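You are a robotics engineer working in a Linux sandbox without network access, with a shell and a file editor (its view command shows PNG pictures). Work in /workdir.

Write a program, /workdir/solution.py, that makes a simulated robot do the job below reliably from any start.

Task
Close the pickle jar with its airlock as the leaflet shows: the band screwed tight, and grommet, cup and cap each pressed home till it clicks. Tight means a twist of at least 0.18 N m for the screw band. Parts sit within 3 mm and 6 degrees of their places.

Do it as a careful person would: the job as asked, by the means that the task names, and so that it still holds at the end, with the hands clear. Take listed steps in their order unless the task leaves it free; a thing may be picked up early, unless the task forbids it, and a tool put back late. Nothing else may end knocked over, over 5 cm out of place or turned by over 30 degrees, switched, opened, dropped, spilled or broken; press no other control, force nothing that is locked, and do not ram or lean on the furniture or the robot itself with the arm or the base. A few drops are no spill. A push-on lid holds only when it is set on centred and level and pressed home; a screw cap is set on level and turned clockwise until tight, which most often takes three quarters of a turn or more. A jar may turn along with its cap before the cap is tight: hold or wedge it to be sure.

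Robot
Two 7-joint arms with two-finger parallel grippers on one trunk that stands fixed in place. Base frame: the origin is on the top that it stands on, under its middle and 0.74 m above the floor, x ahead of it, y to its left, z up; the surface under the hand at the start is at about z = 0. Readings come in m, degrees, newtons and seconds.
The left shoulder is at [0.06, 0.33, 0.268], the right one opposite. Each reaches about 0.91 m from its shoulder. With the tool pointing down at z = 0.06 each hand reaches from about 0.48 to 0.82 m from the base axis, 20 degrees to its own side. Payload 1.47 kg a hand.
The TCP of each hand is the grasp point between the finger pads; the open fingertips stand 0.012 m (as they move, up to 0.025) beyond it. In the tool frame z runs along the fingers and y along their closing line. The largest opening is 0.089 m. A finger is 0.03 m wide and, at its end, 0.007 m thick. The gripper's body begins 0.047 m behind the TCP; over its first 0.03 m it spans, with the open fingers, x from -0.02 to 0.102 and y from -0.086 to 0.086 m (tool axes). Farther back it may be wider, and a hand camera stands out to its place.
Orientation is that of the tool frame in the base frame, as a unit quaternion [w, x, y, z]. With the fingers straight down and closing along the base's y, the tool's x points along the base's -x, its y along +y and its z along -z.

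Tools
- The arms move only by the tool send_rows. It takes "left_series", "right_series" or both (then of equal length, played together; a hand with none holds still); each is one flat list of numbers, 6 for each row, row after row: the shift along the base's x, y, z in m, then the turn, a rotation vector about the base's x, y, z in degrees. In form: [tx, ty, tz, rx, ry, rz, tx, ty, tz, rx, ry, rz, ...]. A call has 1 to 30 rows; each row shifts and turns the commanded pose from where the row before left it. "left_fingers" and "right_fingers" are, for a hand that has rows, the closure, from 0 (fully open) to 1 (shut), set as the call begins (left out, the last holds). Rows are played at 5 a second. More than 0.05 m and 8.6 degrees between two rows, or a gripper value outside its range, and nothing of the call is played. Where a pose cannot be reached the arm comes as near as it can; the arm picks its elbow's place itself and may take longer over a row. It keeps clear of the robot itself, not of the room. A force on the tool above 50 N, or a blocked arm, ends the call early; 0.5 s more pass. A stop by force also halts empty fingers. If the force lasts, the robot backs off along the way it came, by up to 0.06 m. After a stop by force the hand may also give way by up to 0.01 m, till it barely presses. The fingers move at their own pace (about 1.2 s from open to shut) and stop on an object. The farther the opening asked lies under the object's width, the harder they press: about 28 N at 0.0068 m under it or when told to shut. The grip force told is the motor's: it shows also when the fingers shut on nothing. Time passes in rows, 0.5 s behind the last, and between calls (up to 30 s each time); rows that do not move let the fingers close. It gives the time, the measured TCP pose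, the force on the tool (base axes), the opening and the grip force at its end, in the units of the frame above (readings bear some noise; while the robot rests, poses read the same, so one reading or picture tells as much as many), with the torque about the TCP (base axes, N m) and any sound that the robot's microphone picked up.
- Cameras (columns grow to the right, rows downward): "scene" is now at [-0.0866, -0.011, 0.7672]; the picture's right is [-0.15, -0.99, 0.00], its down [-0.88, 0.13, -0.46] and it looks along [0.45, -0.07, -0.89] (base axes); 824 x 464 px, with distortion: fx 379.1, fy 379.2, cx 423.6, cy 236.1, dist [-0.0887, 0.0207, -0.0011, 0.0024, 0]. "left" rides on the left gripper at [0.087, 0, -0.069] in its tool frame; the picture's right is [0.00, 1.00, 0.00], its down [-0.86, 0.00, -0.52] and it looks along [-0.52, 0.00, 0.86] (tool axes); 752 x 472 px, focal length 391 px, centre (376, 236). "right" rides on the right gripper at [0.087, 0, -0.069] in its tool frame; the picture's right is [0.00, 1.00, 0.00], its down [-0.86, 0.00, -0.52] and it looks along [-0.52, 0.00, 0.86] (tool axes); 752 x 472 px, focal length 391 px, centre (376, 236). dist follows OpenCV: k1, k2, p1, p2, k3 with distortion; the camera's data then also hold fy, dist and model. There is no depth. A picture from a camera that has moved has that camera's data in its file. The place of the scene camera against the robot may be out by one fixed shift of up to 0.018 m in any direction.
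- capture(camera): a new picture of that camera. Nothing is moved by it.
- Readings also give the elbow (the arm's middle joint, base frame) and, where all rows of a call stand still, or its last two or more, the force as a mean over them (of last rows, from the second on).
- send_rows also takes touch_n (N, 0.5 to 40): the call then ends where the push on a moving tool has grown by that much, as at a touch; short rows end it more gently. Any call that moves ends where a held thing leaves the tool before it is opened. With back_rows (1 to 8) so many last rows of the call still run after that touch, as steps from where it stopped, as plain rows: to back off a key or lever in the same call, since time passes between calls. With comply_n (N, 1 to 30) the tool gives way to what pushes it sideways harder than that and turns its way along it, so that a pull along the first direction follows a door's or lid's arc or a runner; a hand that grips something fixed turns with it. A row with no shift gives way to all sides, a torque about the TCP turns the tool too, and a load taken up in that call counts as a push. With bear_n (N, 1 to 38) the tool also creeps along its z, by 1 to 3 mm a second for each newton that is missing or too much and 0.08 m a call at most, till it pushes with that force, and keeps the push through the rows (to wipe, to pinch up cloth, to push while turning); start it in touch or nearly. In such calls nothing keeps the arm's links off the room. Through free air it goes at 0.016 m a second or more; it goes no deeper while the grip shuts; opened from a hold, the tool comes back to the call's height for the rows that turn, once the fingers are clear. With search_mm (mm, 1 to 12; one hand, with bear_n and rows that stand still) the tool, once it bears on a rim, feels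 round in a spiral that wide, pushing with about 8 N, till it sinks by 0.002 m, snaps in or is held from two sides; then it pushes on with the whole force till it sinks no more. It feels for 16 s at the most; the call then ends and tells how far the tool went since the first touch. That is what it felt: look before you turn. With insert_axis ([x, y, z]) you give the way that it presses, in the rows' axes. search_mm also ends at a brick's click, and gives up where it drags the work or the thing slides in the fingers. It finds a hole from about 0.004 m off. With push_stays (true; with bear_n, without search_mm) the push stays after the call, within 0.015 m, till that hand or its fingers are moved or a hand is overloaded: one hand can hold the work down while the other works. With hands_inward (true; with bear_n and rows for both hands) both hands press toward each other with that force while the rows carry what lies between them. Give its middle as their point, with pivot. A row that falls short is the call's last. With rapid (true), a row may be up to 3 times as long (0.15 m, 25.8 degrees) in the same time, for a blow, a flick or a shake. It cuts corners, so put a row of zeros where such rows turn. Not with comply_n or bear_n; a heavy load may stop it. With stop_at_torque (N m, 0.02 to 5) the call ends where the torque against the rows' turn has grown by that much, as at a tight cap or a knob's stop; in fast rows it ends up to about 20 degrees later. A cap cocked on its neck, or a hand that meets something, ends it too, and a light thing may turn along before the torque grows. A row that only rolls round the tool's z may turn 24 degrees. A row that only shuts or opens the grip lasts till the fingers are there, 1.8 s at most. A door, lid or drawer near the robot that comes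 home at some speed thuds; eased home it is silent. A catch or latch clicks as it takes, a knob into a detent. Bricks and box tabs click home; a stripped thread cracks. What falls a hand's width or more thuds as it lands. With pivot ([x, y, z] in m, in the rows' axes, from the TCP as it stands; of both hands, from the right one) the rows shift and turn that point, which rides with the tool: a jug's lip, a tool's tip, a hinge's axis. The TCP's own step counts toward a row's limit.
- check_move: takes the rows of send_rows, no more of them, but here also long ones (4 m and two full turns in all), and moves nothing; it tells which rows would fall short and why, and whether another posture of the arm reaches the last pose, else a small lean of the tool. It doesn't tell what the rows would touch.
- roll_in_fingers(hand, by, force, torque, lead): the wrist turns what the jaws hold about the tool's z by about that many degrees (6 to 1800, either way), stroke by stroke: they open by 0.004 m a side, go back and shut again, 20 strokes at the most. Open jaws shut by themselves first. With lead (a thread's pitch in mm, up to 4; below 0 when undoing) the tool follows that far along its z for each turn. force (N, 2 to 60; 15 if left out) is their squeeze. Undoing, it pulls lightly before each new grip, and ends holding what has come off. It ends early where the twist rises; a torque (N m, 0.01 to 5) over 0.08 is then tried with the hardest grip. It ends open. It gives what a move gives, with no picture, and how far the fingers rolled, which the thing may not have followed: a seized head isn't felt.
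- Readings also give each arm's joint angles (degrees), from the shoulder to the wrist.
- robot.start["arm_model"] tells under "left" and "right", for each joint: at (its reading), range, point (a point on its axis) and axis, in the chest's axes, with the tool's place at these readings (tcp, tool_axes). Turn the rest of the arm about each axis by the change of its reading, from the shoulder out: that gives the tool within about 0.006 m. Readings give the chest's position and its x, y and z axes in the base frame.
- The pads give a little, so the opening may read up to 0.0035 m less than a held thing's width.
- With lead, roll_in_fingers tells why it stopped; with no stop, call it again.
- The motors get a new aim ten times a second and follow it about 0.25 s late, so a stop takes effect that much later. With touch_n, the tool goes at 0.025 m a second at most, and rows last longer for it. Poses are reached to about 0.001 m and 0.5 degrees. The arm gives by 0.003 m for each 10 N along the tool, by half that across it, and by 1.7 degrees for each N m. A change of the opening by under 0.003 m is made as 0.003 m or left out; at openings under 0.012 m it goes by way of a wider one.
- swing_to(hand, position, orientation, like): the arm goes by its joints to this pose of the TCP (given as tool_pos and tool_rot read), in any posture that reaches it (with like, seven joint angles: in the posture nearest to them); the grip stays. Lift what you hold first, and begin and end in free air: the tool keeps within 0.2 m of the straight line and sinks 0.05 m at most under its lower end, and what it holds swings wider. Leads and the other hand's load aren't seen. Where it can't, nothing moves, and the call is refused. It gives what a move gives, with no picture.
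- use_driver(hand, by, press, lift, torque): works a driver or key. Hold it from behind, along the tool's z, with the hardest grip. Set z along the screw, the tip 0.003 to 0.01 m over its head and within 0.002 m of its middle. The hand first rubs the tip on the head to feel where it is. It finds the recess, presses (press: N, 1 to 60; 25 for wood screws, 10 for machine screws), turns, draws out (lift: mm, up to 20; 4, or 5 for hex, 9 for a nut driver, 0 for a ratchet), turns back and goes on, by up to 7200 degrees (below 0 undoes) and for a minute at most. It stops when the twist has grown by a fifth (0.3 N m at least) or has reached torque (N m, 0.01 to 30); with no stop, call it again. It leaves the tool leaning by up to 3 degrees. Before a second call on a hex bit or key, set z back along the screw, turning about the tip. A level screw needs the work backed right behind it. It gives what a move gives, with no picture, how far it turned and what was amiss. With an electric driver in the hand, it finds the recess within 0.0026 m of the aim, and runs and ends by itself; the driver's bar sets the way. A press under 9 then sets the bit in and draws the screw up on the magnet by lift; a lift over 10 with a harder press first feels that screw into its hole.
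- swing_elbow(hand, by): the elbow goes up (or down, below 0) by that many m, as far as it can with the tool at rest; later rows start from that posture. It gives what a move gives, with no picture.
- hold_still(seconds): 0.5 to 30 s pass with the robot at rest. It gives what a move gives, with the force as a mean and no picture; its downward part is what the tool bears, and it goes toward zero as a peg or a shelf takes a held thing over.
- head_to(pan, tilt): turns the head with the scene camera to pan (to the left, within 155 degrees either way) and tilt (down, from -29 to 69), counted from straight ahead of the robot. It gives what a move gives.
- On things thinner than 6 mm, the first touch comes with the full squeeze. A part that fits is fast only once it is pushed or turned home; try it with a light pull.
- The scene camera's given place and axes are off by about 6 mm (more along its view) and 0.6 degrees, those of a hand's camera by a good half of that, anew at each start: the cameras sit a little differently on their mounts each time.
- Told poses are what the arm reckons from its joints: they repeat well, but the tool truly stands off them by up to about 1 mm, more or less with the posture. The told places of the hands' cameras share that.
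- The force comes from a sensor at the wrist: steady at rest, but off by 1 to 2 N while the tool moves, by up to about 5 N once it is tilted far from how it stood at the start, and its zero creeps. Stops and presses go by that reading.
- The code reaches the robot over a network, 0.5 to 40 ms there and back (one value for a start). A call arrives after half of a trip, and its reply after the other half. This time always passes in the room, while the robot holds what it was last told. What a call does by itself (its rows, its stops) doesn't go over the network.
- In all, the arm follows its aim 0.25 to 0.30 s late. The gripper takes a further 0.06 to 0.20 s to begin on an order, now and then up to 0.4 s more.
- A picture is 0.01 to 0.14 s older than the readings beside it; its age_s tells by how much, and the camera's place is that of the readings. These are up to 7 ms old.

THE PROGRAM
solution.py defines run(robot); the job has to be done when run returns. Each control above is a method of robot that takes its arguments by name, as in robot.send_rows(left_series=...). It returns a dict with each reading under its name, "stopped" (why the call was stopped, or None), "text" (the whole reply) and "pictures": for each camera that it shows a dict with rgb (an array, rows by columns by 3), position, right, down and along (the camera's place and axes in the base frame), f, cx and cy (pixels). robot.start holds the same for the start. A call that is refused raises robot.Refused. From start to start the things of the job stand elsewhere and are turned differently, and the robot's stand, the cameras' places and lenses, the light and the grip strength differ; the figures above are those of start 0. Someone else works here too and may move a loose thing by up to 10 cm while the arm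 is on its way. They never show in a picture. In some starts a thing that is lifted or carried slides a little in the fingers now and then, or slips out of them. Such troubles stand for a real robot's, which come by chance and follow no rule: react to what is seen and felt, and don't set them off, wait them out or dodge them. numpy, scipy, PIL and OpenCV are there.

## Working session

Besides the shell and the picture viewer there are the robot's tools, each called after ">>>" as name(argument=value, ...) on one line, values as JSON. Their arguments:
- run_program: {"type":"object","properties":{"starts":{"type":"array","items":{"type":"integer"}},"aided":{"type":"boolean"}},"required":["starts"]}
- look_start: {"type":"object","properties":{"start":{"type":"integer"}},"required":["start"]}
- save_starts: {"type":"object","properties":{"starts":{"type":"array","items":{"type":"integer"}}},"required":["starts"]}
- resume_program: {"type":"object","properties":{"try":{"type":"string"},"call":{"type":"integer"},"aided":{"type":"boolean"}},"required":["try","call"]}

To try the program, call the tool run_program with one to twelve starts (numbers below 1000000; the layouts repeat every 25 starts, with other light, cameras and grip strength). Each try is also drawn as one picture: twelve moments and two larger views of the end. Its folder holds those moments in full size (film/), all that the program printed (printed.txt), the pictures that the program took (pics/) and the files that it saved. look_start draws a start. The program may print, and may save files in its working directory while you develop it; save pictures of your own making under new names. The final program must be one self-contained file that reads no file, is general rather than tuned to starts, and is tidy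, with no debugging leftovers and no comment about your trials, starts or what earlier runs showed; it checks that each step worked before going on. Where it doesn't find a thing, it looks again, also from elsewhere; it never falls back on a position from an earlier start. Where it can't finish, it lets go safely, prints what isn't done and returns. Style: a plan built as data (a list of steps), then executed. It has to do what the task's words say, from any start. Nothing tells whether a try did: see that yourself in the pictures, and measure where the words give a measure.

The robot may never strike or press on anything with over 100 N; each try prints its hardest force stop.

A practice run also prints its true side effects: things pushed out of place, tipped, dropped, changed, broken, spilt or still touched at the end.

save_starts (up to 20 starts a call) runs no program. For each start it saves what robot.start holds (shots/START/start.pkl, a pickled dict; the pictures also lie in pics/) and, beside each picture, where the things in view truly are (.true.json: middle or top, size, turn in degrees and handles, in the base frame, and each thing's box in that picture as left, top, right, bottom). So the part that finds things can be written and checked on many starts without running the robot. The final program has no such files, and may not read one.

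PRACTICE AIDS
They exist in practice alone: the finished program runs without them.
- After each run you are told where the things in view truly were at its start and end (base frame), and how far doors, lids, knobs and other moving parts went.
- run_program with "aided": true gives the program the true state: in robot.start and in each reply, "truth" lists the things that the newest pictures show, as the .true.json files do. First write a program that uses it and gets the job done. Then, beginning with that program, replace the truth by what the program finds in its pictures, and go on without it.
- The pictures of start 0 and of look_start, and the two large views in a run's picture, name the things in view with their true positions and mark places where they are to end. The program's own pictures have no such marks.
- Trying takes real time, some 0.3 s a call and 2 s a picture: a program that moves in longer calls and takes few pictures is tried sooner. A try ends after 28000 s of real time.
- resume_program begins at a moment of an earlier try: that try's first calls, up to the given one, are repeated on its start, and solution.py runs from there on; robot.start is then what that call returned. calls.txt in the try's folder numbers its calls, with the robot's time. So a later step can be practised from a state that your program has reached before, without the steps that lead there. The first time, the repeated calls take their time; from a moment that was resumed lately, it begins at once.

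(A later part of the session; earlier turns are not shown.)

```bash
cd /workdir; cat src/h_grasp.py
```

```text
# ----------------------------------------------------------------------------------------------
# Choosing how to take a part, so that it can also be set on the jar
# ----------------------------------------------------------------------------------------------
HOVER = 0.055      # how far over its grasp the hand stops to look
LET_GO = 0.005     # how much the fingers open to let go
SPINS = range(0, 360, 15)


@dataclass
class Grasp:
    tool: Pose      # in the part's axes
    width: float
    cost: float
    firm: bool      # whether it will do for more than turning the part over


@dataclass
class Way:
    """How a hand comes to a loose part."""
    cost: float
    hand: str
    opening: float
    posture: np.ndarray   # to begin with
    goal: Pose            # the tool's


@dataclass
class Pick(Way):
    grasp: Grasp


@dataclass
class Rake(Way):
    shift: np.ndarray


def grasps(part, lean):
    """Ways to hold a part with the fingers leaning from its axis by some degrees, the firmest first."""
    shape, R, found = part.shape, turn(EY, lean) @ TOOL_DOWN, {}
    for rank, (bottom, top, radius) in enumerate(part.grips):
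        width, wall = 2 * radius * MM, np.outer(np.arange(bottom + .1, top, .2) * MM - shape.height / 2, UP)
        tip, balls = fingertip(width), hand_balls(width + 3 * MM)
        anchors = wall[::-30] if abs(lean) <= 90 else wall[::30]
        for anchor, aside, deep in product(anchors, (0, -6, 6, -11, 11, -13.5, 13.5), (2.5, 4, 3.2, 5.5, 7, 8.5, 10, 11.5, 14, 17)):
            tool = Pose(anchor - R @ [aside * MM, 0, tip - deep * MM], R)
            x, _, z = tool.to_local(wall).T
            inside = np.minimum.reduce([15.5 * MM - np.abs(x), 2.5 * (tip - z), z - tip + 30.5 * MM])
            touched, length = inside > 0, 0.2 * (inside > 2.5 * MM).sum()
            firm = length >= min(4.5, 0.55 * (top - bottom))
            key = (rank, firm, *np.round(tool.p / (1.2 * MM)))
            if 0.2 * touched.sum() < min(3, 0.8 * (top - bottom)) or key in found:
                continue
            if (shape.distance(tool.to_world(balls[:, :3])) - balls[:, 3]).min() > 1.2 * MM:
                wanted = min(top - bottom, max(9, 0.33 * (top - bottom)))
                cost = 0.8 * rank + 2 * max(0, 1 - length / wanted) + 30 * abs(x[touched].mean())
                found[key] = Grasp(tool, width, cost + 3 * norm(wall[touched].mean(0) - shape.middle), firm)
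    return sorted(found.values(), key=lambda grasp: grasp.cost)


def releases(part, tool, width):
    """Costs, and poses of the tool over a spot of the table, for letting go of a part at each tilt."""
    tilts, balls = np.arange(-180, 180, 5), np.vstack([hand_balls(width + LET_GO), WRIST_BALL])
    turns = about_y(np.radians(tilts))
    lift = MM - (part.shape.hull @ turns[:, 2].T).min(0)
    fall = np.maximum(3 * MM - (tool.to_world(balls[:, :3]) @ turns[:, 2].T - balls[:, 3:]).min(0) - lift, 0)
    off = np.abs(np.abs(tilts) - part.rests)
    costs = off / 60 + np.clip((off - 70) / 4, 0, 7.5) + fall / 0.008
    return [(costs[k], Pose((lift[k] + fall[k]) * UP, turns[k]) @ tool) for k in np.argsort(costs) if fall[k] < 0.03]


def way_off(tool):
    """The way along the pads that is nearest to straight up."""
    return unit(UP - tool.R[2, 1] * tool.R[:, 1])


class Planner:
    def __init__(self, arms):
        self.arms, self.rig, self.scene = arms, arms.rig, arms.scene
        self.tried = []   # where the tool has been sent to pick something up

    def fall(self, part, tool, width, grace=0.0):
        """How far above its seat a part must be let go for the fingers to stay off the jar; None if too far."""
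        balls = np.vstack([finger_balls(w) for w in np.linspace(part.squeeze * width, width + LET_GO, 2 + 3 * (part.squeeze < .5))]
                          + [BODY_BALLS])
        falls = np.arange(0, part.may_fall + grace + 1e-6, 0.4 * MM if part.may_fall < 0.005 else MM)
        points = (self.scene.on_jar(part.seat) @ tool).to_world(balls[:, :3]) + falls[:, None, None] * UP
        gaps = np.min([body.distance(points) - balls[:, 3] for body in self.scene.stack()], (0, 2))
        clear = np.flatnonzero(gaps < 0.9 * MM).max(initial=-1) + 1
        return falls[clear] if clear < len(falls) else None

    def ways_onto(self, hand, place, tool, rise, balls, spins=SPINS[::2]):
        """Cost, pose and first posture of the ways to bring a tool, given in a place's axes, down on that place."""
        space, found = self.arms.space(hand), []
        for spin in spins:
            goal = place.turned(turn(UP, spin)) @ tool
            way = space.way_down(goal, rise * UP, balls, self.rig.posture(hand))
            if way:
                found.append((way[0], goal, way[1]))
        return sorted(found, key=first)

    def placings(self, hand, part, tool, width, fall=0.0):
        balls = hand_balls(width + LET_GO)
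        return self.ways_onto(hand, self.scene.on_jar(part.seat + fall), tool, part.sinks - fall + 0.025, balls)

    def clear_grasps(self, part, pose, lean, handicap):
        """For each turn about a part's axis, the best grasp with room round it: cost, grasp, part's pose, opening."""
        poses = [level_crosswise(pose) @ Pose(np.zeros(3), turn(UP, spin)) for spin in SPINS]
        R = turn(EY, lean) @ TOOL_DOWN
        poses = [p for p in poses if (p.R @ R)[2, 2] < -0.25 and abs(p.R[2, 1]) < 0.6]
        if not poses:
            return []
        near = [body for body in self.scene.obstacles(part) if body.distance(pose.p) < 0.2]
        space = Space(self.arms.hand, [body.distance for body in near], PARKED)
        best = [(np.inf,)] * len(poses)
        rated = [(grasp.cost + extra, grasp) for grasp in grasps(part, lean) if (extra := handicap(grasp)) is not None]
        for rating, grasp in sorted(rated, key=first)[:250]:
            if all(rating >= entry[0] for entry in best):
                break
            tools = [p @ grasp.tool for p in poses]
            closed = finger_balls(part.squeeze * grasp.width)
            shut_gaps = space.gap(np.array([tool.to_world(closed[:, :3]) for tool in tools]), closed[:, 3])
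            for spare in (0.009, 0.005, 0.003) if shut_gaps.max() > 2 * MM else ():
                balls = hand_balls(grasp.width + 2 * spare)
                gaps = space.gap(np.array([tool.to_world(balls[:, :3]) for tool in tools]), balls[:, 3])
                for k, gap in enumerate(np.minimum(gaps, shut_gaps)):
                    cost = rating + 100 * max(0, 0.005 - gap) + 60 * (0.009 - spare)
                    if gap > 2 * MM and cost < best[k][0]:
                        best[k] = cost, grasp, poses[k], grasp.width + 2 * spare
        return [entry for entry in best if len(entry) > 1]

    def picks(self, part, pose, handicap, sequel):
        """Ways to pick a part up, the best first.

        `handicap(grasp)` and `sequel(hand, grasp)` are the costs of what is to follow, or None if it can't.
        """
        def awkwardness(lean):
            return 1.5 * (lean != 0) + (lean / 64) ** 2 + (min(abs(abs(lean) - pose.tilt), 90) / 64) ** 2

        found, spaces = [], {hand: self.arms.space(hand) for hand in HANDS}
        for lean in sorted(range(-165, 181, 15), key=awkwardness):
            if found and awkwardness(lean) + 0.9 > min(pick.cost for pick in found):
                break
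            for cost, grasp, spun, opening in self.clear_grasps(part, pose, lean, handicap):
                tool = spun @ grasp.tool
                cost += 1.5 * sum(norm(old.p - tool.p) < 0.01 and norm(to_rotvec(old.R.T @ tool.R)) < 0.6 for old in self.tried)
                for hand, space in spaces.items():
                    way = space.way_down(tool, HOVER * way_off(tool), hand_balls(opening), self.rig.posture(hand), [.04] * 2)
                    after = sequel(hand, grasp) if way else None
                    if after is not None:
                        total = awkwardness(lean) + cost + way[0] + after + 0.2 * (hand != self.arms.hand)
                        found.append(Pick(total, hand, opening, way[1], tool, grasp))
        return sorted(found, key=lambda pick: pick.cost)

    def picks_for_jar(self, part, pose):
        known = {}

        def handicap(grasp):
            fall = self.fall(part, grasp.tool, grasp.width) if grasp.firm else None
            return None if fall is None else 30 * fall

        def sequel(hand, grasp):
            key = hand, grasp.tool.R.tobytes()
            if key not in known:
                known[key] = self.placings(hand, part, grasp.tool, grasp.width, self.fall(part, grasp.tool, grasp.width))
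            return known[key][0][0] if known[key] else None

        return self.picks(part, pose, handicap, sequel)

    def layings(self, hand, part, tool, width):
        """Cost, pose and first posture of ways to lay a part on a free spot, as nearly at rest as may be."""
        space, balls = self.arms.space(hand), hand_balls(width + LET_GO)
        spots = np.array(list(product(np.arange(0.14, 0.5, 0.02), np.arange(-0.5, 0.51, 0.02), [0.008])))
        room = np.min([body.distance(spots) for body in self.scene.obstacles(part)], 0)
        reach = np.array([norm((spots - SHOULDER[side])[:, :2]) for side in HANDS])
        merit, places = 20 * np.minimum(room, 0.09) - np.abs(reach - 0.38).max(0), []
        for _ in range(5):
            places.append(spots[merit.argmax()] * [1, 1, 0])
            merit[norm(spots - places[-1]) < 0.08] = -np.inf
        ranked = releases(part, tool, width)
        for _, held in ranked[:2] + ranked[2::4]:
            found = [way for place in places for way in self.ways_onto(hand, standing(place), held, 0.06, balls)
                     if space.tool_gap(way[1], balls) > 2 * MM]
            if found:
                return sorted(found, key=first)
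        return []

    def picks_for_table(self, part, pose):
        """Ways to pick up a part that can't go on the jar as it lies, so as to lay it down better."""
        def handicap(grasp):
            ranked = releases(part, grasp.tool, grasp.width)
            return ranked[0][0] if ranked else None

        return self.picks(part, pose, handicap, lambda hand, grasp: 0.0)

    def in_the_way(self, part, pose):
        """The loose parts without which a part could be picked up, the nearest first."""
        loose = self.scene.loose
        for other in sorted(loose, key=lambda other: norm(loose[other].p - pose.p)):
            if other is not part and other in loose and norm(loose[other].p - pose.p) < 0.09:
                there = loose.pop(other)
                helps = self.picks_for_table(part, pose)
                loose[other] = there
                if helps:
                    yield other

    def ways_out(self, part, pose):
        """Shifts over the table that take a part to where it is less hemmed in, each with what it gains."""
        others, hull, found = self.scene.obstacles(part), Body(part.shape, pose).hull() + MM * UP, []
        weights = np.array([min(body.hull()[:, 2].max() / 0.1, 1) for body in others])
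        for bearing in range(0, 360, 15):
            shifts = np.outer(np.arange(0, 0.081, 0.01), heading(bearing))
            gaps = np.min([body.distance(hull + shifts[:, None]).min(1) for body in others], 0)
            free = (gaps > min(gaps[0], 0) - 2.5 * MM) & (np.abs((pose.p + shifts)[:, 0] - 0.3) < max(0.22, abs(pose.p[0] - 0.3) + MM))
            crowding = weights @ np.exp([-body.distance(pose.p + shifts) / 0.05 for body in others])
            gains = (1 - crowding / crowding[0]) * np.cumprod(free)
            if gains.max() > 0.05:
                found.append((gains.max(), shifts[gains.argmax()]))
        return sorted(found, key=first, reverse=True)

    def fingertip_places(self, part, pose, shift, turns):
        """Costs, places and turns of the tool from which its shut fingertips would take a part along a shift."""
        body, space, balls = Body(part.shape, pose), self.arms.space(without=part), hand_balls(0)
        points, tips = balls[:, :3] @ turns.transpose(0, 2, 1), balls[:, 2] > 0
        heights = points[:, tips, 2] - balls[tips, 3]
        lowest = np.exp((heights.min(1, keepdims=True) - heights) / MM)[..., None]
        toes = (points[:, tips] * lowest).sum(1) / lowest.sum(1) * [1, 1, 0] + heights.min(1)[:, None] * UP
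        bottom, top = np.percentile(body.hull()[:, 2], (0, 100))
        room = [space.gap(pose.p * [1, 1, 0] + top * UP + off * unit(shift) + points - toes[:, None], balls[:, 3]) for off in (-.03, .01)]
        for k in np.flatnonzero(np.max(room, 0) > 0)[:200]:
            tools = (pose.p * [1, 1, 0] - toes[k] + np.outer(np.arange(-0.056, 0.03, 0.002), unit(shift))
                     + np.linspace(bottom + 3 * MM, top - 3 * MM, 4)[:, None, None] * UP)
            gaps = (body.distance(tools[:, :, None] + points[k, tips]) - balls[tips, 3]).min(-1) - 1.6 * MM
            for i, j in np.argwhere((gaps[:, :-4] > 0) & (gaps[:, 1:-3] <= 0) & (gaps[:, 4:] < -2.5 * MM)):
                squareness = (gaps[i, j] - gaps[i, j + 2]) / 0.004
                yield 2 * turns[k, 2, 2] - 3 * squareness + 0.3 * i, Pose(tools[i, j], turns[k])

    def rakings(self, part, pose):
        """Ways to push or pull a part out of a tight spot with the shut fingertips, the best first."""
        space, balls, options, found = self.arms.space(without=part), hand_balls(0), [], []
        turns = Rotation.from_quat(self.arms.rng.normal(size=(14000, 4))).as_matrix()
        for gain, shift in self.ways_out(part, pose)[:6]:
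            for cost, start in self.fingertip_places(part, pose, shift, turns[turns[:, 2, 2] < -0.42]):
                gaps = space.gap(start.to_world(balls[:, :3]) + np.outer((0, .25, .5, 1), shift)[:, None], balls[:, 3])
                options += [(cost - 8 * gain * share + 300 * max(0, 0.006 - gap), start, share * shift)
                            for share, gap in ((1, gaps.min()), (0.5, gaps[:3].min())) if gap > 2 * MM]
        options.sort(key=first)
        for (cost, start, shift), hand in product(options[:40] + options[40::max(1, len(options) // 160)], HANDS):
            space = self.arms.space(hand)
            way = space.way_down(start, HOVER * unit(UP - start.axis), balls, self.rig.posture(hand), [.04] * 2)
            down = way and space.line(way[1], start, balls)
            if down and self.arms.space(hand, part).line(down[0], start.shifted(shift), balls):
                found.append(Rake(cost + way[0], hand, 0.0, way[1], start, shift))
                if len(found) == 12:
                    break
        return sorted(found, key=lambda rake: rake.cost)

    def sweep(self, hand, q, opening):
        """How far, up to 170 degrees, a hand can turn clockwise where it is."""
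        space, balls, pose = self.arms.space(hand), hand_balls(opening), tool_pose(hand, q)
        for angle in range(10, 180, 10):
            moved = space.line(q, pose.turned(turn(UP, -angle)), balls, 0.008)
            if not moved or not within_limits(moved[0], np.radians(6)):
                return angle - 10
            q = moved[0]
        return 170

    def strokes(self, hand, part, tool, opening):
        """Ways down on a part on the jar, those that leave most room for turning it first."""
        ways = self.ways_onto(hand, self.scene.on_jar(self.scene.mounted[part]), tool, 0.04, hand_balls(opening))
        sweeps = [self.sweep(hand, q, opening) for *_, q in ways]
        return sorted([(cost + 250 / sweep, goal, q) for (cost, goal, q), sweep in zip(ways, sweeps) if sweep > 50], key=first)
```

```bash
cd /workdir; cat src/i_job.py
```

```text
# ----------------------------------------------------------------------------------------------
# The steps of the job
# ----------------------------------------------------------------------------------------------
FIRM, FIRM_ENOUGH = 0.33, 0.26   # N m: the twist aimed at and the least accepted, both well over the 0.18 asked
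PITCH, BAND_TRAVEL = 0.004, 0.0066
PUSHES = (8, 13, 18, 23, 28, 33, 37, 41, 44, 46, 47, 48)   # N
GIVE = np.array([0.12, 0.12, 0.26]) * MM                   # a little less than the arm yields for each newton
GRACE = 1.6 * MM                                           # how much deeper than planned a part may lie in the fingers


class Job:
    def __init__(self, robot):
        self.rig, self.scene = Rig(robot), Scene()
        self.arms = Arms(self.rig, self.scene)
        self.eyes, self.planner = Eyes(self.arms), Planner(self.arms)
        self.surveyed, self.checked, self.fastened = False, False, set()
        self.snaps_before = {}   # how many clicks had been heard when each part was set on

    @property
    def hand(self):
        return self.arms.hand

    def survey(self):
        self.arms.hand = "right"
        self.arms.switch_to("left")
        self.eyes.survey()
        self.eyes.locate_jar()
        self.surveyed = True

    def mount(self, part):
        """Finds a part, picks it up, sets it on its seat and sees that it is there."""
        if self.arms.load and (self.arms.load.part is not part or self.arms.load.tries >= 2):
            self.lay_down()
        if not self.arms.load:
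            pose = self.eyes.locate(part)
            if self.scene.is_seated(part, pose):
                return self.scene.mount(part)
            picks = self.planner.picks_for_jar(part, pose)
            if not picks:
                return self.rearrange(part, pose)
            self.take(part, picks)
            self.arms.rise_to(self.top() + 0.02)
        self.set_on(part)
        self.see_seated(part)

    def rearrange(self, part, pose):
        """Lays a part anew that can't go on the jar as it lies; else its neighbour; else rakes it into the open."""
        for other in chain([part], self.planner.in_the_way(part, pose)):
            picks = self.planner.picks_for_table(other, pose if other is part else self.eyes.locate(other))
            if picks:
                self.take(other, picks)
                return self.lay_down()
        rake = self.approach(part, self.planner.rakings(part, pose))
        way = unit(UP - rake.goal.axis)
        self.arms.glide(rake.goal.shifted(0.6 * HOVER * way), touch_n=6)
        self.feel_to(rake.goal, 1.5 * MM)
        start = self.arms.pose()
        if norm(start.p - rake.goal.p) < 0.01:
            self.arms.glide(start.shifted(rake.shift), 3 * MM, touch_n=10)
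        self.scene.loose[part] = pose.shifted(self.arms.pose().p - start.p)
        self.arms.rise_to(0.06, way)
        self.withdraw()

    def approach(self, part, ways):
        """Takes a hand to the beginning of the first way to a part that it can follow."""
        for way in ways[:8]:
            self.arms.switch_to(way.hand)
            self.open_to(way.opening)
            if self.arms.travel(way.posture) and self.arms.can_glide(way.goal):
                return way
        raise Setback(f"no hand can get at the {part.name}")

    def take(self, part, picks):
        arms, rig, pick = self.arms, self.rig, self.approach(part, picks)
        self.planner.tried.append(pick.goal)
        if arms.glide(pick.goal.shifted(HOVER * way_off(pick.goal)), touch_n=6):
            raise Setback(f"something is in the way above the {part.name}")
        pose = self.scene.refit(part, pick.goal @ pick.grasp.tool.inverse(), [self.eyes.picture()])
        if pose is None:
            raise Setback(f"the {part.name} is no longer where it was")
        self.scene.loose[part], goal, width = pose, pose @ pick.grasp.tool, pick.grasp.width
        arms.glide(goal.shifted(0.7 * HOVER * way_off(goal)))
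        if self.feel_to(goal, 1.5 * MM) > 2.5 * MM:
            raise Setback(f"the fingers met something beside the {part.name}")
        rig.fingers(self.hand, width - part.pinch)
        if not arms.grips(part, width):
            rig.fingers(self.hand, pick.opening)
            raise Setback(f"the fingers missed the {part.name}")
        hold = arms.pose().inverse() @ pose
        hold = Pose(hold.p * [1, 0, 1], align(hold.R[:, 1], EY) @ hold.R)
        arms.load = Load(part, hold, width, rig.width(self.hand))
        del self.scene.loose[part]
        arms.glide(goal.shifted(HOVER * way_off(goal)), 0.008)
        self.eyes.measure_hold()

    def top(self):
        return self.scene.tower().hull()[:, 2].max() if self.scene.jar else JAR_HEIGHT

    def open_to(self, width):
        if abs(self.rig.width(self.hand) - width) > 0.002:
            self.rig.fingers(self.hand, width)

    def feel_to(self, goal, step=MM):
        """Moves gently toward a pose till something resists; tells how much of the way is left."""
        for _ in range(4):
            left = norm(self.arms.pose().p - goal.p)
            if not self.arms.glide(goal, step, touch_n=3.5) or left - norm(self.arms.pose().p - goal.p) < 0.7 * MM:
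                break
        return norm(self.arms.pose().p - goal.p)

    def come_over(self, ways):
        """Goes to the start of the first way down that the arm can take; gives its goal, or None."""
        for _, goal, q in ways[:5]:
            if self.arms.travel(q) and self.arms.space().line(self.arms.posture(), goal, NO_BALLS):
                return goal
        return None

    def see_on_jar(self, part):
        """Measures a part that should be on the jar, or the jar's neck, from where the hand is."""
        scene = self.scene
        height = scene.mounted.get(part, part.seat) if part else None
        others = [Body(p.shape, scene.on_jar(h)) for p, h in scene.mounted.items() if p is not part and not p.clear]
        body = Body(part.shape, scene.on_jar(height)) if part else scene.neck()
        screens = others + [scene.neck()] * (part in (GUARD, SEAL))
        pictures = self.eyes.peer_at(body, screens)
        if not pictures:
            raise Setback("there is no view of the jar's top")
        before = scene.jar
        if not scene.fit_tower(pictures, 0.2 * MM):
            scene.jar_is_sure = False
        body = Body(body.shape, body.pose.shifted(scene.jar.p - before.p))
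        seen = fit(body, pictures, leeway((3, 3, 1.5), (2, 2, .01) if part else UPRIGHT), screens, 4 * MM, 0.2 * MM)
        good = seen.support > 0.4 and (part is None or scene.is_seated(part, seen.pose))
        return seen.pose if good else None

    def set_on(self, part):
        """Brings the part in the hand onto its seat and lets it go."""
        arms, rig, scene, load = self.arms, self.rig, self.scene, self.arms.load
        load.tries += scene.jar_is_sure
        if not scene.jar_is_sure:
            self.eyes.locate_jar()
        fall = self.planner.fall(part, load.hold.inverse(), load.width, GRACE)
        goal = fall is not None and self.come_over(self.planner.placings(self.hand, part, load.hold.inverse(), load.width, fall))
        if not goal:
            self.lay_down()
            raise Setback(f"the {part.name} can't go on the jar as it is held")
        base = self.see_on_jar(part.onto)
        if base is None:
            if scene.jar_is_sure and part.onto and part.onto not in self.fastened:
                scene.unmount(part.onto)
            raise Setback(f"the seat of the {part.name} is not where it was")
        rim = part.seat + part.sinks - part.shape.height / 2
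        seat = (base.p + base.axis * (rim - base.p[2])) * [1, 1, 0] + part.seat * UP

        def tool_at(height):
            held = goal @ load.hold
            return Pose(seat + height * UP, align(held.axis, UP) @ held.R) @ load.hold.inverse()

        def height():
            return (arms.pose() @ load.hold).p[2] - seat[2]

        arms.glide(tool_at(part.sinks + 0.016))
        self.eyes.measure_hold()
        fall = self.planner.fall(part, load.hold.inverse(), load.width, GRACE)
        if fall is None:
            raise Setback(f"the {part.name} has slid in the fingers")
        arms.glide(tool_at(part.sinks + 0.005), 0.004)
        self.snaps_before[part], in_reach = rig.snaps, fall < 6 * MM
        if self.feel_to(tool_at(fall - 6.5 * MM * in_reach)) < MM and in_reach:
            scene.jar_is_sure = False
            raise Setback(f"the {part.name} met no seat")
        blocked = fall + max((part.sinks - fall) / 2, 1.5 * MM)
        if height() > min(blocked, fall + 3 * MM):
            rig.stay(self.hand, 5, bear_n=8, search_mm=3, insert_axis=[0, 0, -1])
            arms.check_load()
            if height() > blocked:
                raise Setback(f"the {part.name} does not go down on its seat")
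            arms.glide(arms.pose().shifted(max(fall - height(), 0.5 * MM) * UP), 2 * MM)
        self.let_go(scene.on_jar(part.seat))

    def let_go(self, pose):
        load = self.arms.load
        self.rig.fingers(self.hand, load.width + LET_GO)
        self.arms.load, self.scene.loose[load.part] = None, pose
        self.withdraw()

    def withdraw(self):
        """Takes the hand up from where it has worked; empty fingers then open, out of the camera's way."""
        arms = self.arms
        tops = [Body(part.shape, pose).hull()[:, 2].max() for part, pose in self.scene.loose.items()]
        arms.rise_to(max([self.top()] + tops) + 0.02, way_off(arms.pose()))
        if not arms.load and self.rig.width(self.hand) < 0.02 and arms.space().tool_gap(arms.pose(), hand_balls(0.05)) > 0.01:
            self.open_to(0.05)

    def has_clicked(self, part):
        return self.rig.snaps > self.snaps_before.setdefault(part, self.rig.snaps)

    def see_seated(self, part):
        self.scene.mount(part)
        if self.see_on_jar(part) is None and not self.has_clicked(part):
            self.scene.unmount(part)
            raise Setback(f"the {part.name} is not seen on its seat")

    def lay_down(self):
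        """Lays the part in the hand on a free spot of the table."""
        load = self.arms.load
        goal = self.come_over(self.planner.layings(self.hand, load.part, load.hold.inverse(), load.width))
        if goal is None:
            raise Setback(f"there is no place to lay the {load.part.name}")
        self.feel_to(goal, 2 * MM)
        self.let_go(self.arms.pose() @ load.hold)

    def reach_over(self, part, opening, ways_for):
        """Brings the better placed hand over a part on the jar and measures it; gives the way's goal and the part's pose."""
        if self.arms.load:
            self.lay_down()
        if not self.scene.jar_is_sure:
            self.eyes.locate_jar()
        options = {hand: ways_for(hand) for hand in HANDS}
        for hand in sorted(HANDS, key=lambda h: options[h][0][0] + 0.7 * (h != self.hand) if options[h] else np.inf):
            if options[hand]:
                self.arms.switch_to(hand)
                self.open_to(opening)
                goal = self.come_over(options[hand])
                if goal:
                    pose = self.see_on_jar(part)
                    if pose is None:
                        if self.scene.jar_is_sure:
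                            self.scene.unmount(part)
                        raise Setback(f"the {part.name} is not seen on its seat")
                    return goal, pose
        raise Setback(f"no hand can get over the {part.name}")

    def press(self, part, opening):
        """Presses on a part's top with the fingertips till it clicks."""
        if not self.has_clicked(part):
            tool = Pose((part.shape.height / 2 + fingertip(opening)) * UP, TOOL_DOWN)
            goal, pose = self.reach_over(part, opening, lambda hand: self.planner.ways_onto(
                hand, self.scene.on_jar(part.seat), tool, 0.025, hand_balls(opening)))
            goal = Pose(pose.to_world(tool.p * UP), goal.R)
            self.arms.glide(goal.shifted(0.012 * UP))
            if not MM < self.feel_to(goal.shifted(-0.005 * UP)) < 0.009:
                raise Setback(f"the fingertips did not meet the {part.name} where they should")
            self.bear_down(part)
            self.arms.glide(goal.shifted(0.025 * UP), 0.005)
        if not self.has_clicked(part):
            raise Setback(f"the {part.name} did not click")
        self.fastened.add(part)
        self.scene.mounted[part] = part.seat - MM

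    def bear_down(self, part):
        """Pushes harder by degrees, giving way sideways so that the push stays straight, till a click is heard."""
        unloaded, shifts = self.rig.force(self.hand) * [1, 1, 0], []
        for push in PUSHES:
            shifts.append(GIVE * (self.rig.force(self.hand) - unloaded - push * UP))
            if self.rig.rows(self.hand, [*shifts[-1], 0, 0, 0] + [0] * 12):
                return
            if self.has_clicked(part):
                break
        self.rig.rows(self.hand, [*(-np.sum(shifts, 0) / 5), 0, 0, 0] * 5)

    def screw(self, part):
        """Turns the band clockwise in strokes till the wrist feels it tight."""
        rig, arms = self.rig, self.arms
        width = 2 * part.shape.radius
        opening, tool = width + 0.014, Pose((fingertip(width) + 2.5 * MM - part.shape.height / 2) * UP, TOOL_DOWN)
        goal, pose = self.reach_over(part, opening, lambda hand: self.planner.strokes(hand, part, tool, opening))
        goal = Pose(pose.p + tool.p, goal.R)
        arms.glide(goal.shifted(0.025 * UP))
        if self.feel_to(goal) > 2.5 * MM:
            raise Setback("the fingers met something beside the band")
        sweep = self.planner.sweep(self.hand, arms.posture(), opening)
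        if sweep < 45:
            raise Setback("there is no room to turn the band")
        turned, snug, twist, lead = 0, False, 0, 0
        while twist < FIRM_ENOUGH and turned < 1100:
            arms.glide(goal.shifted(-lead * UP))
            slack = rig.moment(self.hand)[2]
            rig.fingers(self.hand, width - part.pinch)
            if not arms.grips(part, width):
                rig.fingers(self.hand, opening)
                raise Setback("the fingers missed the band")
            if snug:
                twist, snug = self.tighten(slack), False
            else:
                row = [0, 0, -PITCH * sweep / 30 / 360, 0, 0, -sweep / 30]
                snug = bool(rig.rows(self.hand, row * 30, stop_at_torque=0.12))
            turned += max(np.degrees(-to_rotvec(arms.pose().R @ goal.R.T)[2]), 10)
            lead = min(PITCH * turned / 360, pose.p[2] - part.seat + BAND_TRAVEL)
            self.scene.mounted[part] = pose.p[2] - lead
            rig.fingers(self.hand, opening)
        self.withdraw()
        self.scene.mounted[part] = part.seat - BAND_TRAVEL
        if self.see_on_jar(part) is None:
            self.scene.unmount(part)
            raise Setback("the band has not gone down its thread")
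        if twist < FIRM_ENOUGH:
            raise Setback("the band does not come tight")
        print(f"The band is tight at {twist:.2f} N m.")
        self.fastened.add(part)

    def tighten(self, slack):
        """Turns on in small steps, at last bearing down in case the jar turns along; gives the twist that then stands."""
        twist = 0
        for step in range(12):
            self.rig.rows(self.hand, [0, 0, 0, 0, 0, -0.7] * 2 + [0] * 6, **({"bear_n": 8} if step >= 7 else {}))
            twist = self.rig.moment(self.hand)[2] - slack
            if twist >= FIRM:
                break
        return twist

    def check(self):
        """Looks the whole airlock over from two sides."""
        self.scene.jar_is_sure = False
        self.eyes.locate_jar()
        self.checked = True

    def recover(self):
        try:
            self.withdraw()
        except (Setback, self.rig.robot.Refused) as trouble:
            print(f"While backing off: {trouble}")

    def set_down_here(self):
        """Lowers the part in the hand as far as there is room, and opens the fingers."""
        arms = self.arms
        goals = [arms.pose().shifted(-depth * UP) for depth in np.arange(0.3, -0.001, -0.005)]
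        self.feel_to(next((goal for goal in goals if arms.can_glide(goal, margin=2 * MM)), arms.pose()), 3 * MM)
        self.let_go(arms.pose() @ arms.load.hold)

    def finish(self):
        """Lets go of what is held, and takes the hands clear."""
        for action in (self.lay_down, self.set_down_here, self.withdraw, self.arms.park):
            try:
                if self.arms.load or action not in (self.lay_down, self.set_down_here):
                    action()
            except (Setback, self.rig.robot.Refused) as trouble:
                print(f"While finishing: {trouble}")


# ----------------------------------------------------------------------------------------------
# The plan
# ----------------------------------------------------------------------------------------------
@dataclass(eq=False)
class Step:
    words: str
    action: object
    arguments: tuple
    is_done: object
    tries: int = 6


def mounting(part):
    return Step(f"set the {part.name} on", Job.mount, (part,), lambda job: part in job.scene.mounted, 14)


def fastening(words, action, part, *more):
    return Step(words, action, (part, *more), lambda job: part in job.fastened)


PLAN = [
    Step("find the jar and the parts", Job.survey, (), lambda job: job.surveyed, 2),
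    mounting(GUARD),
    mounting(SEAL),
    mounting(LID),
    mounting(BAND),
    fastening("screw the band tight", Job.screw, BAND),
    mounting(GROMMET),
    fastening("press the grommet home", Job.press, GROMMET, 0.0),
    mounting(CUP),
    fastening("press the cup home", Job.press, CUP, 0.022),
    mounting(BELL),
    mounting(CAP),
    fastening("press the cap home", Job.press, CAP, 0.012),
    Step("look the airlock over", Job.check, (), lambda job: job.checked, 2),
]


def run(robot):
    job, tried = Job(robot), []
    while True:
        left = [step for step in PLAN if not step.is_done(job)]
        if not left or tried.count(left[0]) == left[0].tries:
            break
        tried.append(left[0])
        try:
            left[0].action(job, *left[0].arguments)
        except (Setback, robot.Refused) as trouble:
            print(f"Setback while trying to {left[0].words}: {trouble}")
            job.recover()
    job.finish()
    print("Not done: " + "; ".join(step.words for step in left) if left else "The jar is closed with its airlock.")
```

```bash
cd /workdir; cat src/c_space.py src/d_rig.py src/f_arms.py
```

```text
# ----------------------------------------------------------------------------------------------
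# Room to move: the robot as balls, the things as distance fields
# ----------------------------------------------------------------------------------------------
ARM_BALLS = np.array([  # link, centre in the link's axes (right arm), radius
    (0, 0, 0, -.23, .05), (0, 0, 0, -.17, .048), (0, 0, 0, -.11, .048), (0, 0, 0, -.05, .052), (0, 0, 0, 0, .056),
    (1, 0, .07, 0, .052), (1, 0, .115, 0, .05), (1, 0, .11, .06, .05), (1, 0, .09, .12, .05), (1, 0, .02, .14, .05),
    (1, 0, 0, .19, .048), (2, -.0525, 0, -.05, .048), (2, -.02, 0, -.01, .052), (2, 0, -.02, 0, .052),
    (3, 0, -.10, 0, .048), (3, -.04, -.10, .06, .048), (3, -.0775, -.07, .11, .046), (3, -.0775, 0, .13, .046),
    (3, -.0775, 0, .18, .044), (4, 0, 0, -.13, .042), (4, 0, .04, -.09, .04), (4, 0, .07, -.05, .04),
    (4, 0, .07, 0, .04), (5, 0, 0, 0, .046), (5, -.04, 0, .01, .046), (5, -.076, 0, 0, .046),
    (5, -.076, 0, .04, .042), (5, -.076, 0, .075, .042)])
BODY_BALLS = np.array(  # the gripper's body and camera: centre in the tool's axes, radius
    [(0, y, z, r) for y in (-.028, 0, .028) for z, r in ((-.07, .026), (-.095, .03), (-.125, .034))]
    + [(x, y, -.055, .009) for x in (-.014, .014) for y in (-.044, -.022, 0, .022, .044)]
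    + [(-.044, 0, -.095, .022), (-.044, 0, -.115, .022), (-.05, 0, -.17, .018), (.094, 0, -.08, .025),
       (.07, 0, -.1, .012), (.05, 0, -.113, .012)])
ROUGH_HAND = np.array([(0, -.06, -.06, .025), (0, .06, -.06, .025), (0, 0, -.09, .052), (0, -.035, 0, .02),
                       (0, .035, 0, .02), (.094, 0, -.08, .025)])
WRIST_BALL = np.array([(0, 0, -.172, .058)])
NO_BALLS = np.array([(0, 0, 0, -1.0)])
SHOULDER_BACK = np.radians(-62)  # leaning back farther, the arm is apt to choose a posture of its own
MAST_BALLS = np.array([(0, 0, z, .028) for z in np.arange(.12, .76, .04)] + [(0, 0, .04, .05), (.04, 0, .1, .03), (-.05, 0, .8, .07)])
BEHIND_MAST = np.array([(x, 0, z, .14) for x in (-.12, -.3) for z in (.05, .2, .35, .5, .65)])


def finger_balls(width):
    """The fingers and their knuckles at an opening, in the tool's axes."""
    tip, y = fingertip(width), width / 2
    half = [(x, y + .0035, tip - z, .0035) for x in (-.012, -.006, 0, .006, .012) for z in (.0035, .009, .016, .024, .034)]
    half += [(x, y + out, tip - .001, .001) for x in (-.015, .015) for out in (.001, .006)]
    half += [(x, y + .009, tip - z, .0045) for x in (-.0065, 0, .0065) for z in (.0128, .022, .032)]
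    half += [(x, y + .011, tip - .046, .009) for x in (-.008, .008)]
    corner = np.array([y + .036 + .1 * (OPEN - width), -.069 + .3 * (OPEN - width)])
    half += [(0, *((1 - s) * np.array([y + .013, tip - .046]) + s * corner), .01) for s in (.35, .7, 1)]
    half = np.array(half)
    return np.vstack([half, half * [1, -1, 1, 1]])


def hand_balls(width):
    return np.vstack([finger_balls(width), BODY_BALLS])


def arm_balls(hand, Q):
    origins, axes = link_frames(hand, Q)
    local = ARM_BALLS[:, 1:4] * [1, JOINT_SIGN[hand][0], 1]
    centres = [origins[int(k)] + axes[int(k)] @ c for k, c in zip(ARM_BALLS[:, 0], local)]
    return np.stack(centres, -2), origins[6], axes[6]


def whole_arm(hand, q):
    """The balls of an arm and, generously, of its gripper."""
    centres, p, R = arm_balls(hand, q)
    gripper = np.array([(0, y, z, .045) for y in (-.04, .04) for z in (-.02, -.09)] + [(.09, 0, -.08, .025)])
    return np.vstack([np.c_[centres, ARM_BALLS[:, 4]], np.c_[gripper[:, :3] @ R.T + p, gripper[:, 3]]])


def ball_gap(a, a_radii, b, b_radii):
    return (norm(a[..., :, None, :] - b[..., None, :, :]) - a_radii[:, None] - b_radii).min((-1, -2))


class Space:
    """What one arm has to keep clear of. Each obstacle is a function from points to distances."""

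    def __init__(self, hand, obstacles, other_posture):
        self.hand, self.obstacles = hand, obstacles
        self.foreign = np.vstack([whole_arm(OTHER[hand], other_posture) + [0, 0, 0, .015], MAST_BALLS, BEHIND_MAST])

    def gap(self, points, radii):
        distance = points[..., 2]
        for obstacle in self.obstacles:
            distance = np.minimum(distance, obstacle(points))
        return (distance - radii).min(-1)

    def tool_gap(self, pose, balls):
        return self.gap(pose.to_world(balls[:, :3]), balls[:, 3])

    def arm_gap(self, Q):
        """Clearance of the arm's links from the room, and of arm and gripper from the robot itself."""
        centres, p, R = arm_balls(self.hand, Q)
        link, radii = ARM_BALLS[:, 0], ARM_BALLS[:, 4]
        gripper = ROUGH_HAND[:, :3] @ np.swapaxes(R, -1, -2) + p[..., None, :]

        def links(first, last):
            chosen = (link >= first) & (link <= last)
            return centres[..., chosen, :], radii[chosen]

        hand, foreign = (gripper, ROUGH_HAND[:, 3]), (self.foreign[:, :3], self.foreign[:, 3])
        return np.minimum.reduce([
            self.gap(*links(2, 5)) - 0.015,
            ball_gap(*links(4, 5), *links(0, 1)) - 0.008,
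            ball_gap(*hand, *links(0, 1)) - 0.03,
            ball_gap(*hand, *links(3, 4)) - 0.008,
            ball_gap(*links(1, 5), *foreign) - 0.01,
            ball_gap(*hand, *foreign) - 0.01])

    def path_gaps(self, Q, balls):
        """Clearance of the arm, clearance of the hand, and the TCP's place at each posture."""
        origins, axes = link_frames(self.hand, Q)
        points = balls[:, :3] @ np.swapaxes(axes[6], -1, -2) + origins[6][:, None]
        return self.arm_gap(Q), self.gap(points, balls[:, 3]), origins[6]

    def postures(self, pose, near, count=3):
        """A few clear and comfortable postures for a pose, with their costs, the best first."""
        Q = postures_for(self.hand, pose)
        Q = Q[Q[:, 1] > SHOULDER_BACK]
        if not len(Q):
            return []
        room = np.minimum(Q - JOINT_LOW, JOINT_HIGH - Q)
        cost = (12 * np.maximum(0, 0.25 - room) ** 2).sum(1) + 0.4 * Q[:, 2] ** 2 + 0.15 * Q[:, 4] ** 2
        agility = np.linalg.svd(jacobian(self.hand, Q)[0], compute_uv=False)[:, -1]
        cost += 0.06 * np.abs(Q - near).sum(1) + 40 * np.maximum(0, 0.075 - agility)
        order = np.argsort(cost)[:60:2]
        Q, gap = Q[order], self.arm_gap(Q[order])
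        cost = cost[order] + 30 * np.maximum(0, 0.02 - gap)
        chosen = []
        for k in np.argsort(cost):
            if gap[k] > 0 and len(chosen) < count and all(np.abs(Q[k] - q).max() > 0.2 for _, q in chosen):
                chosen.append((cost[k], Q[k]))
        return chosen

    def line(self, q, goal, balls, margin=0.0):
        """The posture at the end of a straight move, and the arm's clearance on the way; None if it isn't clear."""
        path = follow_line(self.hand, q, goal)
        if path is None:
            return None
        arm, tool, _ = self.path_gaps(path, balls)
        return (path[-1], arm.min()) if arm.min() > min(0, arm[0]) - MM and tool.min() > min(margin, tool[0]) - MM else None

    def way_down(self, goal, rise, balls, near, farther=()):
        """The cost of coming to a pose in a line from `rise` off it, and the posture to begin with; or None.

        The line begins higher by the steps in `farther`, as far as the arm allows.
        """
        for cost, q in self.postures(goal, near, 2):
            moved = self.line(q, goal.shifted(rise), balls)
            if moved:
                cost += 30 * max(0, 0.015 - moved[1])
                for step in farther:
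                    q = moved[0]
                    moved = self.line(q, tool_pose(self.hand, q).shifted(step * UP), balls, 0.01)
                    if not moved or moved[0][1] < SHOULDER_BACK:
                        return cost + 0.2, q
                return cost, moved[0]
        return None

    def routes(self, a, b, balls, rng, margin=0.025):
        """Lists of postures to swing through from a to b: directly, by raised postures, then by random detours."""
        end_arm, end_tool, end_place = self.path_gaps(np.array([a, b]), balls)

        def clear(x, y):
            steps = int(np.abs((y - x) * [1, 1, 1, 1, .6, .6, .3]).max() / 0.03) + 2
            arm, tool, place = self.path_gaps(x + (y - x) * np.linspace(0, 1, steps)[:, None], balls)
            leeway = 0.15 * norm(place[:, None] - end_place)
            return ((arm > np.minimum(0, (end_arm + leeway).min(1)) - 0.003).all()
                    and (tool > np.minimum(margin, (end_tool + leeway).min(1)) - 0.003).all())

        def raised(q):
            pose = tool_pose(self.hand, q)
            outward = unit((pose.p - SHOULDER[self.hand]) * [1, 1, 0])
            options = [q]
            for up, out in ((.08, 0), (.08, .06), (.18, 0), (.18, .08), (.12, -.08), (.24, -.1)):
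                path = follow_line(self.hand, q, pose.shifted(up * UP + out * outward))
                if path is not None and path[-1, 1] > SHOULDER_BACK - 0.1 and clear(q, path[-1]):
                    options.append(path[-1])
            return options

        if clear(a, b):
            yield [b]
        starts, ends = raised(a), raised(b)
        for i, j in sorted(np.ndindex(len(starts), len(ends)), key=sum)[1:]:
            if clear(starts[i], ends[j]):
                yield [starts[i]] * (i > 0) + [ends[j]] * (j > 0) + [b]
                break
        for _ in range(200):
            x, y = starts[rng.integers(len(starts))], ends[rng.integers(len(ends))]
            via = x + (y - x) * rng.uniform(0.2, 0.8) + rng.normal(0, 0.4, 7)
            if within_limits(via) and via[1] > SHOULDER_BACK and self.arm_gap(via) > 0 and clear(x, via) and clear(via, y):
                yield [x] * (x is not a) + [via] + [y] * (y is not b) + [b]


# ----------------------------------------------------------------------------------------------
# The robot's controls
# ----------------------------------------------------------------------------------------------
class Setback(Exception):
    """A step did not go as planned; it may be tried anew."""


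def as_list(values):
    return [float(v) for v in np.ravel(values)]


class Rig:
    """Calls the robot and keeps its latest readings."""

    def __init__(self, robot):
        self.robot = robot
        self.state = dict(robot.start)
        self.aim = {}      # the commanded pose of each hand, where it is known
        self.snaps = 0     # how many clicks have been heard

    def call(self, control, **arguments):
        self.aim.pop(arguments.get("hand"), None)
        reply = getattr(self.robot, control)(**arguments)
        self.state.update(reply)
        self.snaps += any(sound in str(reply.get("heard")) for sound in ("snap", "click"))
        return reply

    def pose(self, hand):
        w, x, y, z = self.state[hand + "_tool_rot"]
        return Pose(np.array(self.state[hand + "_tool_pos"]), Rotation.from_quat([x, y, z, w]).as_matrix())

    def posture(self, hand):
        return np.radians(self.state[hand + "_joint angles"])

    def width(self, hand):
        return self.state[hand + "_width"]

    def force(self, hand):
        return np.array(self.state[hand + "_force"])

    def moment(self, hand):
        return np.array(self.state[hand + "_moment"])

    def squeeze(self, hand):
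        return self.state[hand + "_gripper_force"]

    def rows(self, hand, rows, width=None, **options):
        """Plays rows; tells why they were stopped, or None."""
        if width is not None:
            options[hand + "_fingers"] = float(np.clip(1 - width / OPEN, 0, 1))
        self.aim.pop(hand, None)
        return self.call("send_rows", **{hand + "_series": as_list(rows)}, **options)["stopped"]

    def line(self, hand, goal, step=0.025, **options):
        known, now = hand in self.aim, self.aim.get(hand, self.pose(hand))
        shift, spin = goal.p - now.p, np.degrees(to_rotvec(goal.R @ now.R.T))
        count = min(int(max(norm(shift) / step, norm(spin) / 7)) + 1, 30)
        stopped = self.rows(hand, np.tile(np.r_[shift, spin] / count, (count, 1)), **options)
        if known and not stopped and norm(self.pose(hand).p - goal.p) < 1.3 * MM:
            self.aim[hand] = goal
        return stopped

    def stay(self, hand, count=1, width=None, **options):
        return self.rows(hand, np.zeros((count, 6)), width, **options)

    def fingers(self, hand, width):
        aim = self.aim.get(hand)
        if not self.stay(hand, 1, width) and aim:
            self.aim[hand] = aim

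    def swing(self, hand, q, splits=3):
        """Swings to a posture, in halves if the whole is refused; tells whether the arm is in it."""
        pose = tool_pose(hand, q)
        x, y, z, w = Rotation.from_matrix(pose.R).as_quat()
        try:
            stopped = self.call("swing_to", hand=hand, position=as_list(pose.p), orientation=as_list([w, x, y, z]),
                                like=as_list(np.degrees(q)))["stopped"]
        except self.robot.Refused:
            half = (self.posture(hand) + q) / 2
            return splits > 0 and self.swing(hand, half, splits - 1) and self.swing(hand, q, splits - 1)
        if stopped:
            raise Setback(f"the {hand} arm was stopped on its way: {stopped}")
        self.aim[hand] = pose
        strays = norm(arm_balls(hand, self.posture(hand))[0] - arm_balls(hand, q)[0])
        return strays[ARM_BALLS[:, 0] > 1].max() < 0.05

    def swing_through(self, hand, route):
        """Follows a route in pieces short enough for the arm to keep to it."""
        for goal in route:
            start = self.posture(hand)
            pieces = int(np.abs(goal - start)[:6].max() / 0.9) + 1
            if not all(self.swing(hand, start + (goal - start) * k / pieces) for k in range(1, pieces + 1)):
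                return False
        return True


# ----------------------------------------------------------------------------------------------
# Moving the arms
# ----------------------------------------------------------------------------------------------
PARKED = np.radians([-150, -14, 0, 112, 0, 82, 0])  # back and outward, so that the shoulder is off the work too


@dataclass
class Load:
    """A part in the hand."""
    part: Part
    hold: Pose      # the part in the tool's axes; its y lies along the closing line
    width: float    # its width where it is gripped, unsqueezed
    closed: float   # the fingers' opening on it
    tries: int = 0  # how often it has been brought to its seat in this hold

    def shape(self):
        return Solid(*self.part.shape.given, squash=self.closed / self.width if self.part.squeeze < 1 else 1)

    def balls(self):
        points = self.hold.to_world(self.shape().hull[::2])
        return np.c_[points, np.full(len(points), MM)]


class Arms:
    """Moves one arm at a time round the things of the scene, while the other is parked."""

    def __init__(self, rig, scene):
        self.rig, self.scene = rig, scene
        self.rng = np.random.default_rng(0)
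        self.hand, self.load = "left", None

    def space(self, hand=None, without=None):
        hand = hand or self.hand
        other = self.rig.posture(OTHER[hand]) if hand == self.hand else PARKED
        return Space(hand, [body.distance for body in self.scene.obstacles(without)], other)

    def pose(self):
        return self.rig.pose(self.hand)

    def posture(self):
        return self.rig.posture(self.hand)

    def balls(self):
        balls = hand_balls(self.rig.width(self.hand))
        return np.vstack([balls, self.load.balls()]) if self.load else balls

    def grips(self, part, width):
        """Whether the fingers hold a part by a wall of some width; a soft part may give."""
        return self.rig.squeeze(self.hand) > 3 and part.squeeze * width - 0.004 < self.rig.width(self.hand) < width + 0.004

    def check_load(self):
        """Raises a setback if the load is gone; fingers that lose their hold for a moment may take it up again."""
        if self.load:
            if not self.grips(self.load.part, self.load.width):
                self.rig.stay(self.hand, 5)
            self.load.closed = self.rig.width(self.hand)
            if not self.grips(self.load.part, self.load.width):
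                part, self.load = self.load.part, None
                self.scene.lost[part] = self.pose().p
                raise Setback(f"the {part.name} has slipped out of the fingers")

    def switch_to(self, hand):
        if hand != self.hand:
            self.park()
            self.hand = hand

    def park(self):
        if np.abs(self.posture() - PARKED).max() > 0.2 and not self.travel(PARKED):
            raise Setback(f"the {self.hand} arm finds no way to its rest")

    def travel(self, goal):
        """Swings to a posture, planning anew where the arm strays; tells whether it got there."""
        for attempt in range(4):
            if attempt == 2:
                self.back_out()
            routes = list(islice(self.space().routes(self.posture(), goal, self.balls(), self.rng), attempt + 1))
            if not routes:
                return False
            route = routes[-1]
            try:
                arrived = self.rig.swing_through(self.hand, route)
            finally:
                self.check_load()
            if arrived:
                return True
        return False

    def back_out(self):
        """Takes the hand a little way toward open space in a straight line."""
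        way = SHOULDER[self.hand] + [0.3, 0, 0.1] - self.pose().p
        for shift in (0.08 * unit(way), 0.05 * UP, 0.04 * unit(way)):
            if self.can_glide(self.pose().shifted(shift), margin=0.01):
                self.glide(self.pose().shifted(shift))
                break

    def can_glide(self, goal, without=None, margin=0.0):
        return self.space(without=without).line(self.posture(), goal, self.balls(), margin) is not None

    def glide(self, goal, step=0.025, **options):
        """Moves the tool in a straight line; tells whether a touch ended the move."""
        if self.space().line(self.posture(), goal, NO_BALLS) is None:
            raise Setback(f"the {self.hand} arm has no room for a straight move")
        for _ in range(2):
            stopped = self.rig.line(self.hand, goal, step, **options)
            self.check_load()
            if stopped or norm(self.pose().p - goal.p) < 1.3 * MM:
                break
        if not (stopped and "touch_n" in options) and norm(self.pose().p - goal.p) > 4 * MM:
            raise Setback(f"the {self.hand} hand fell short: {stopped}")
        return bool(stopped)

    def rise_to(self, level, way=UP):
        """Goes along a way till the hand and its load are above a level, as far as there is room."""
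        balls = self.balls()
        need = level - (self.pose().to_world(balls[:, :3])[:, 2] - balls[:, 3]).min()
        for length in np.linspace(need, 0, 6)[:-1] if need > 2 * MM else ():
            goal = self.pose().shifted(way * length)
            if self.can_glide(goal):
                self.glide(goal)
                break
```

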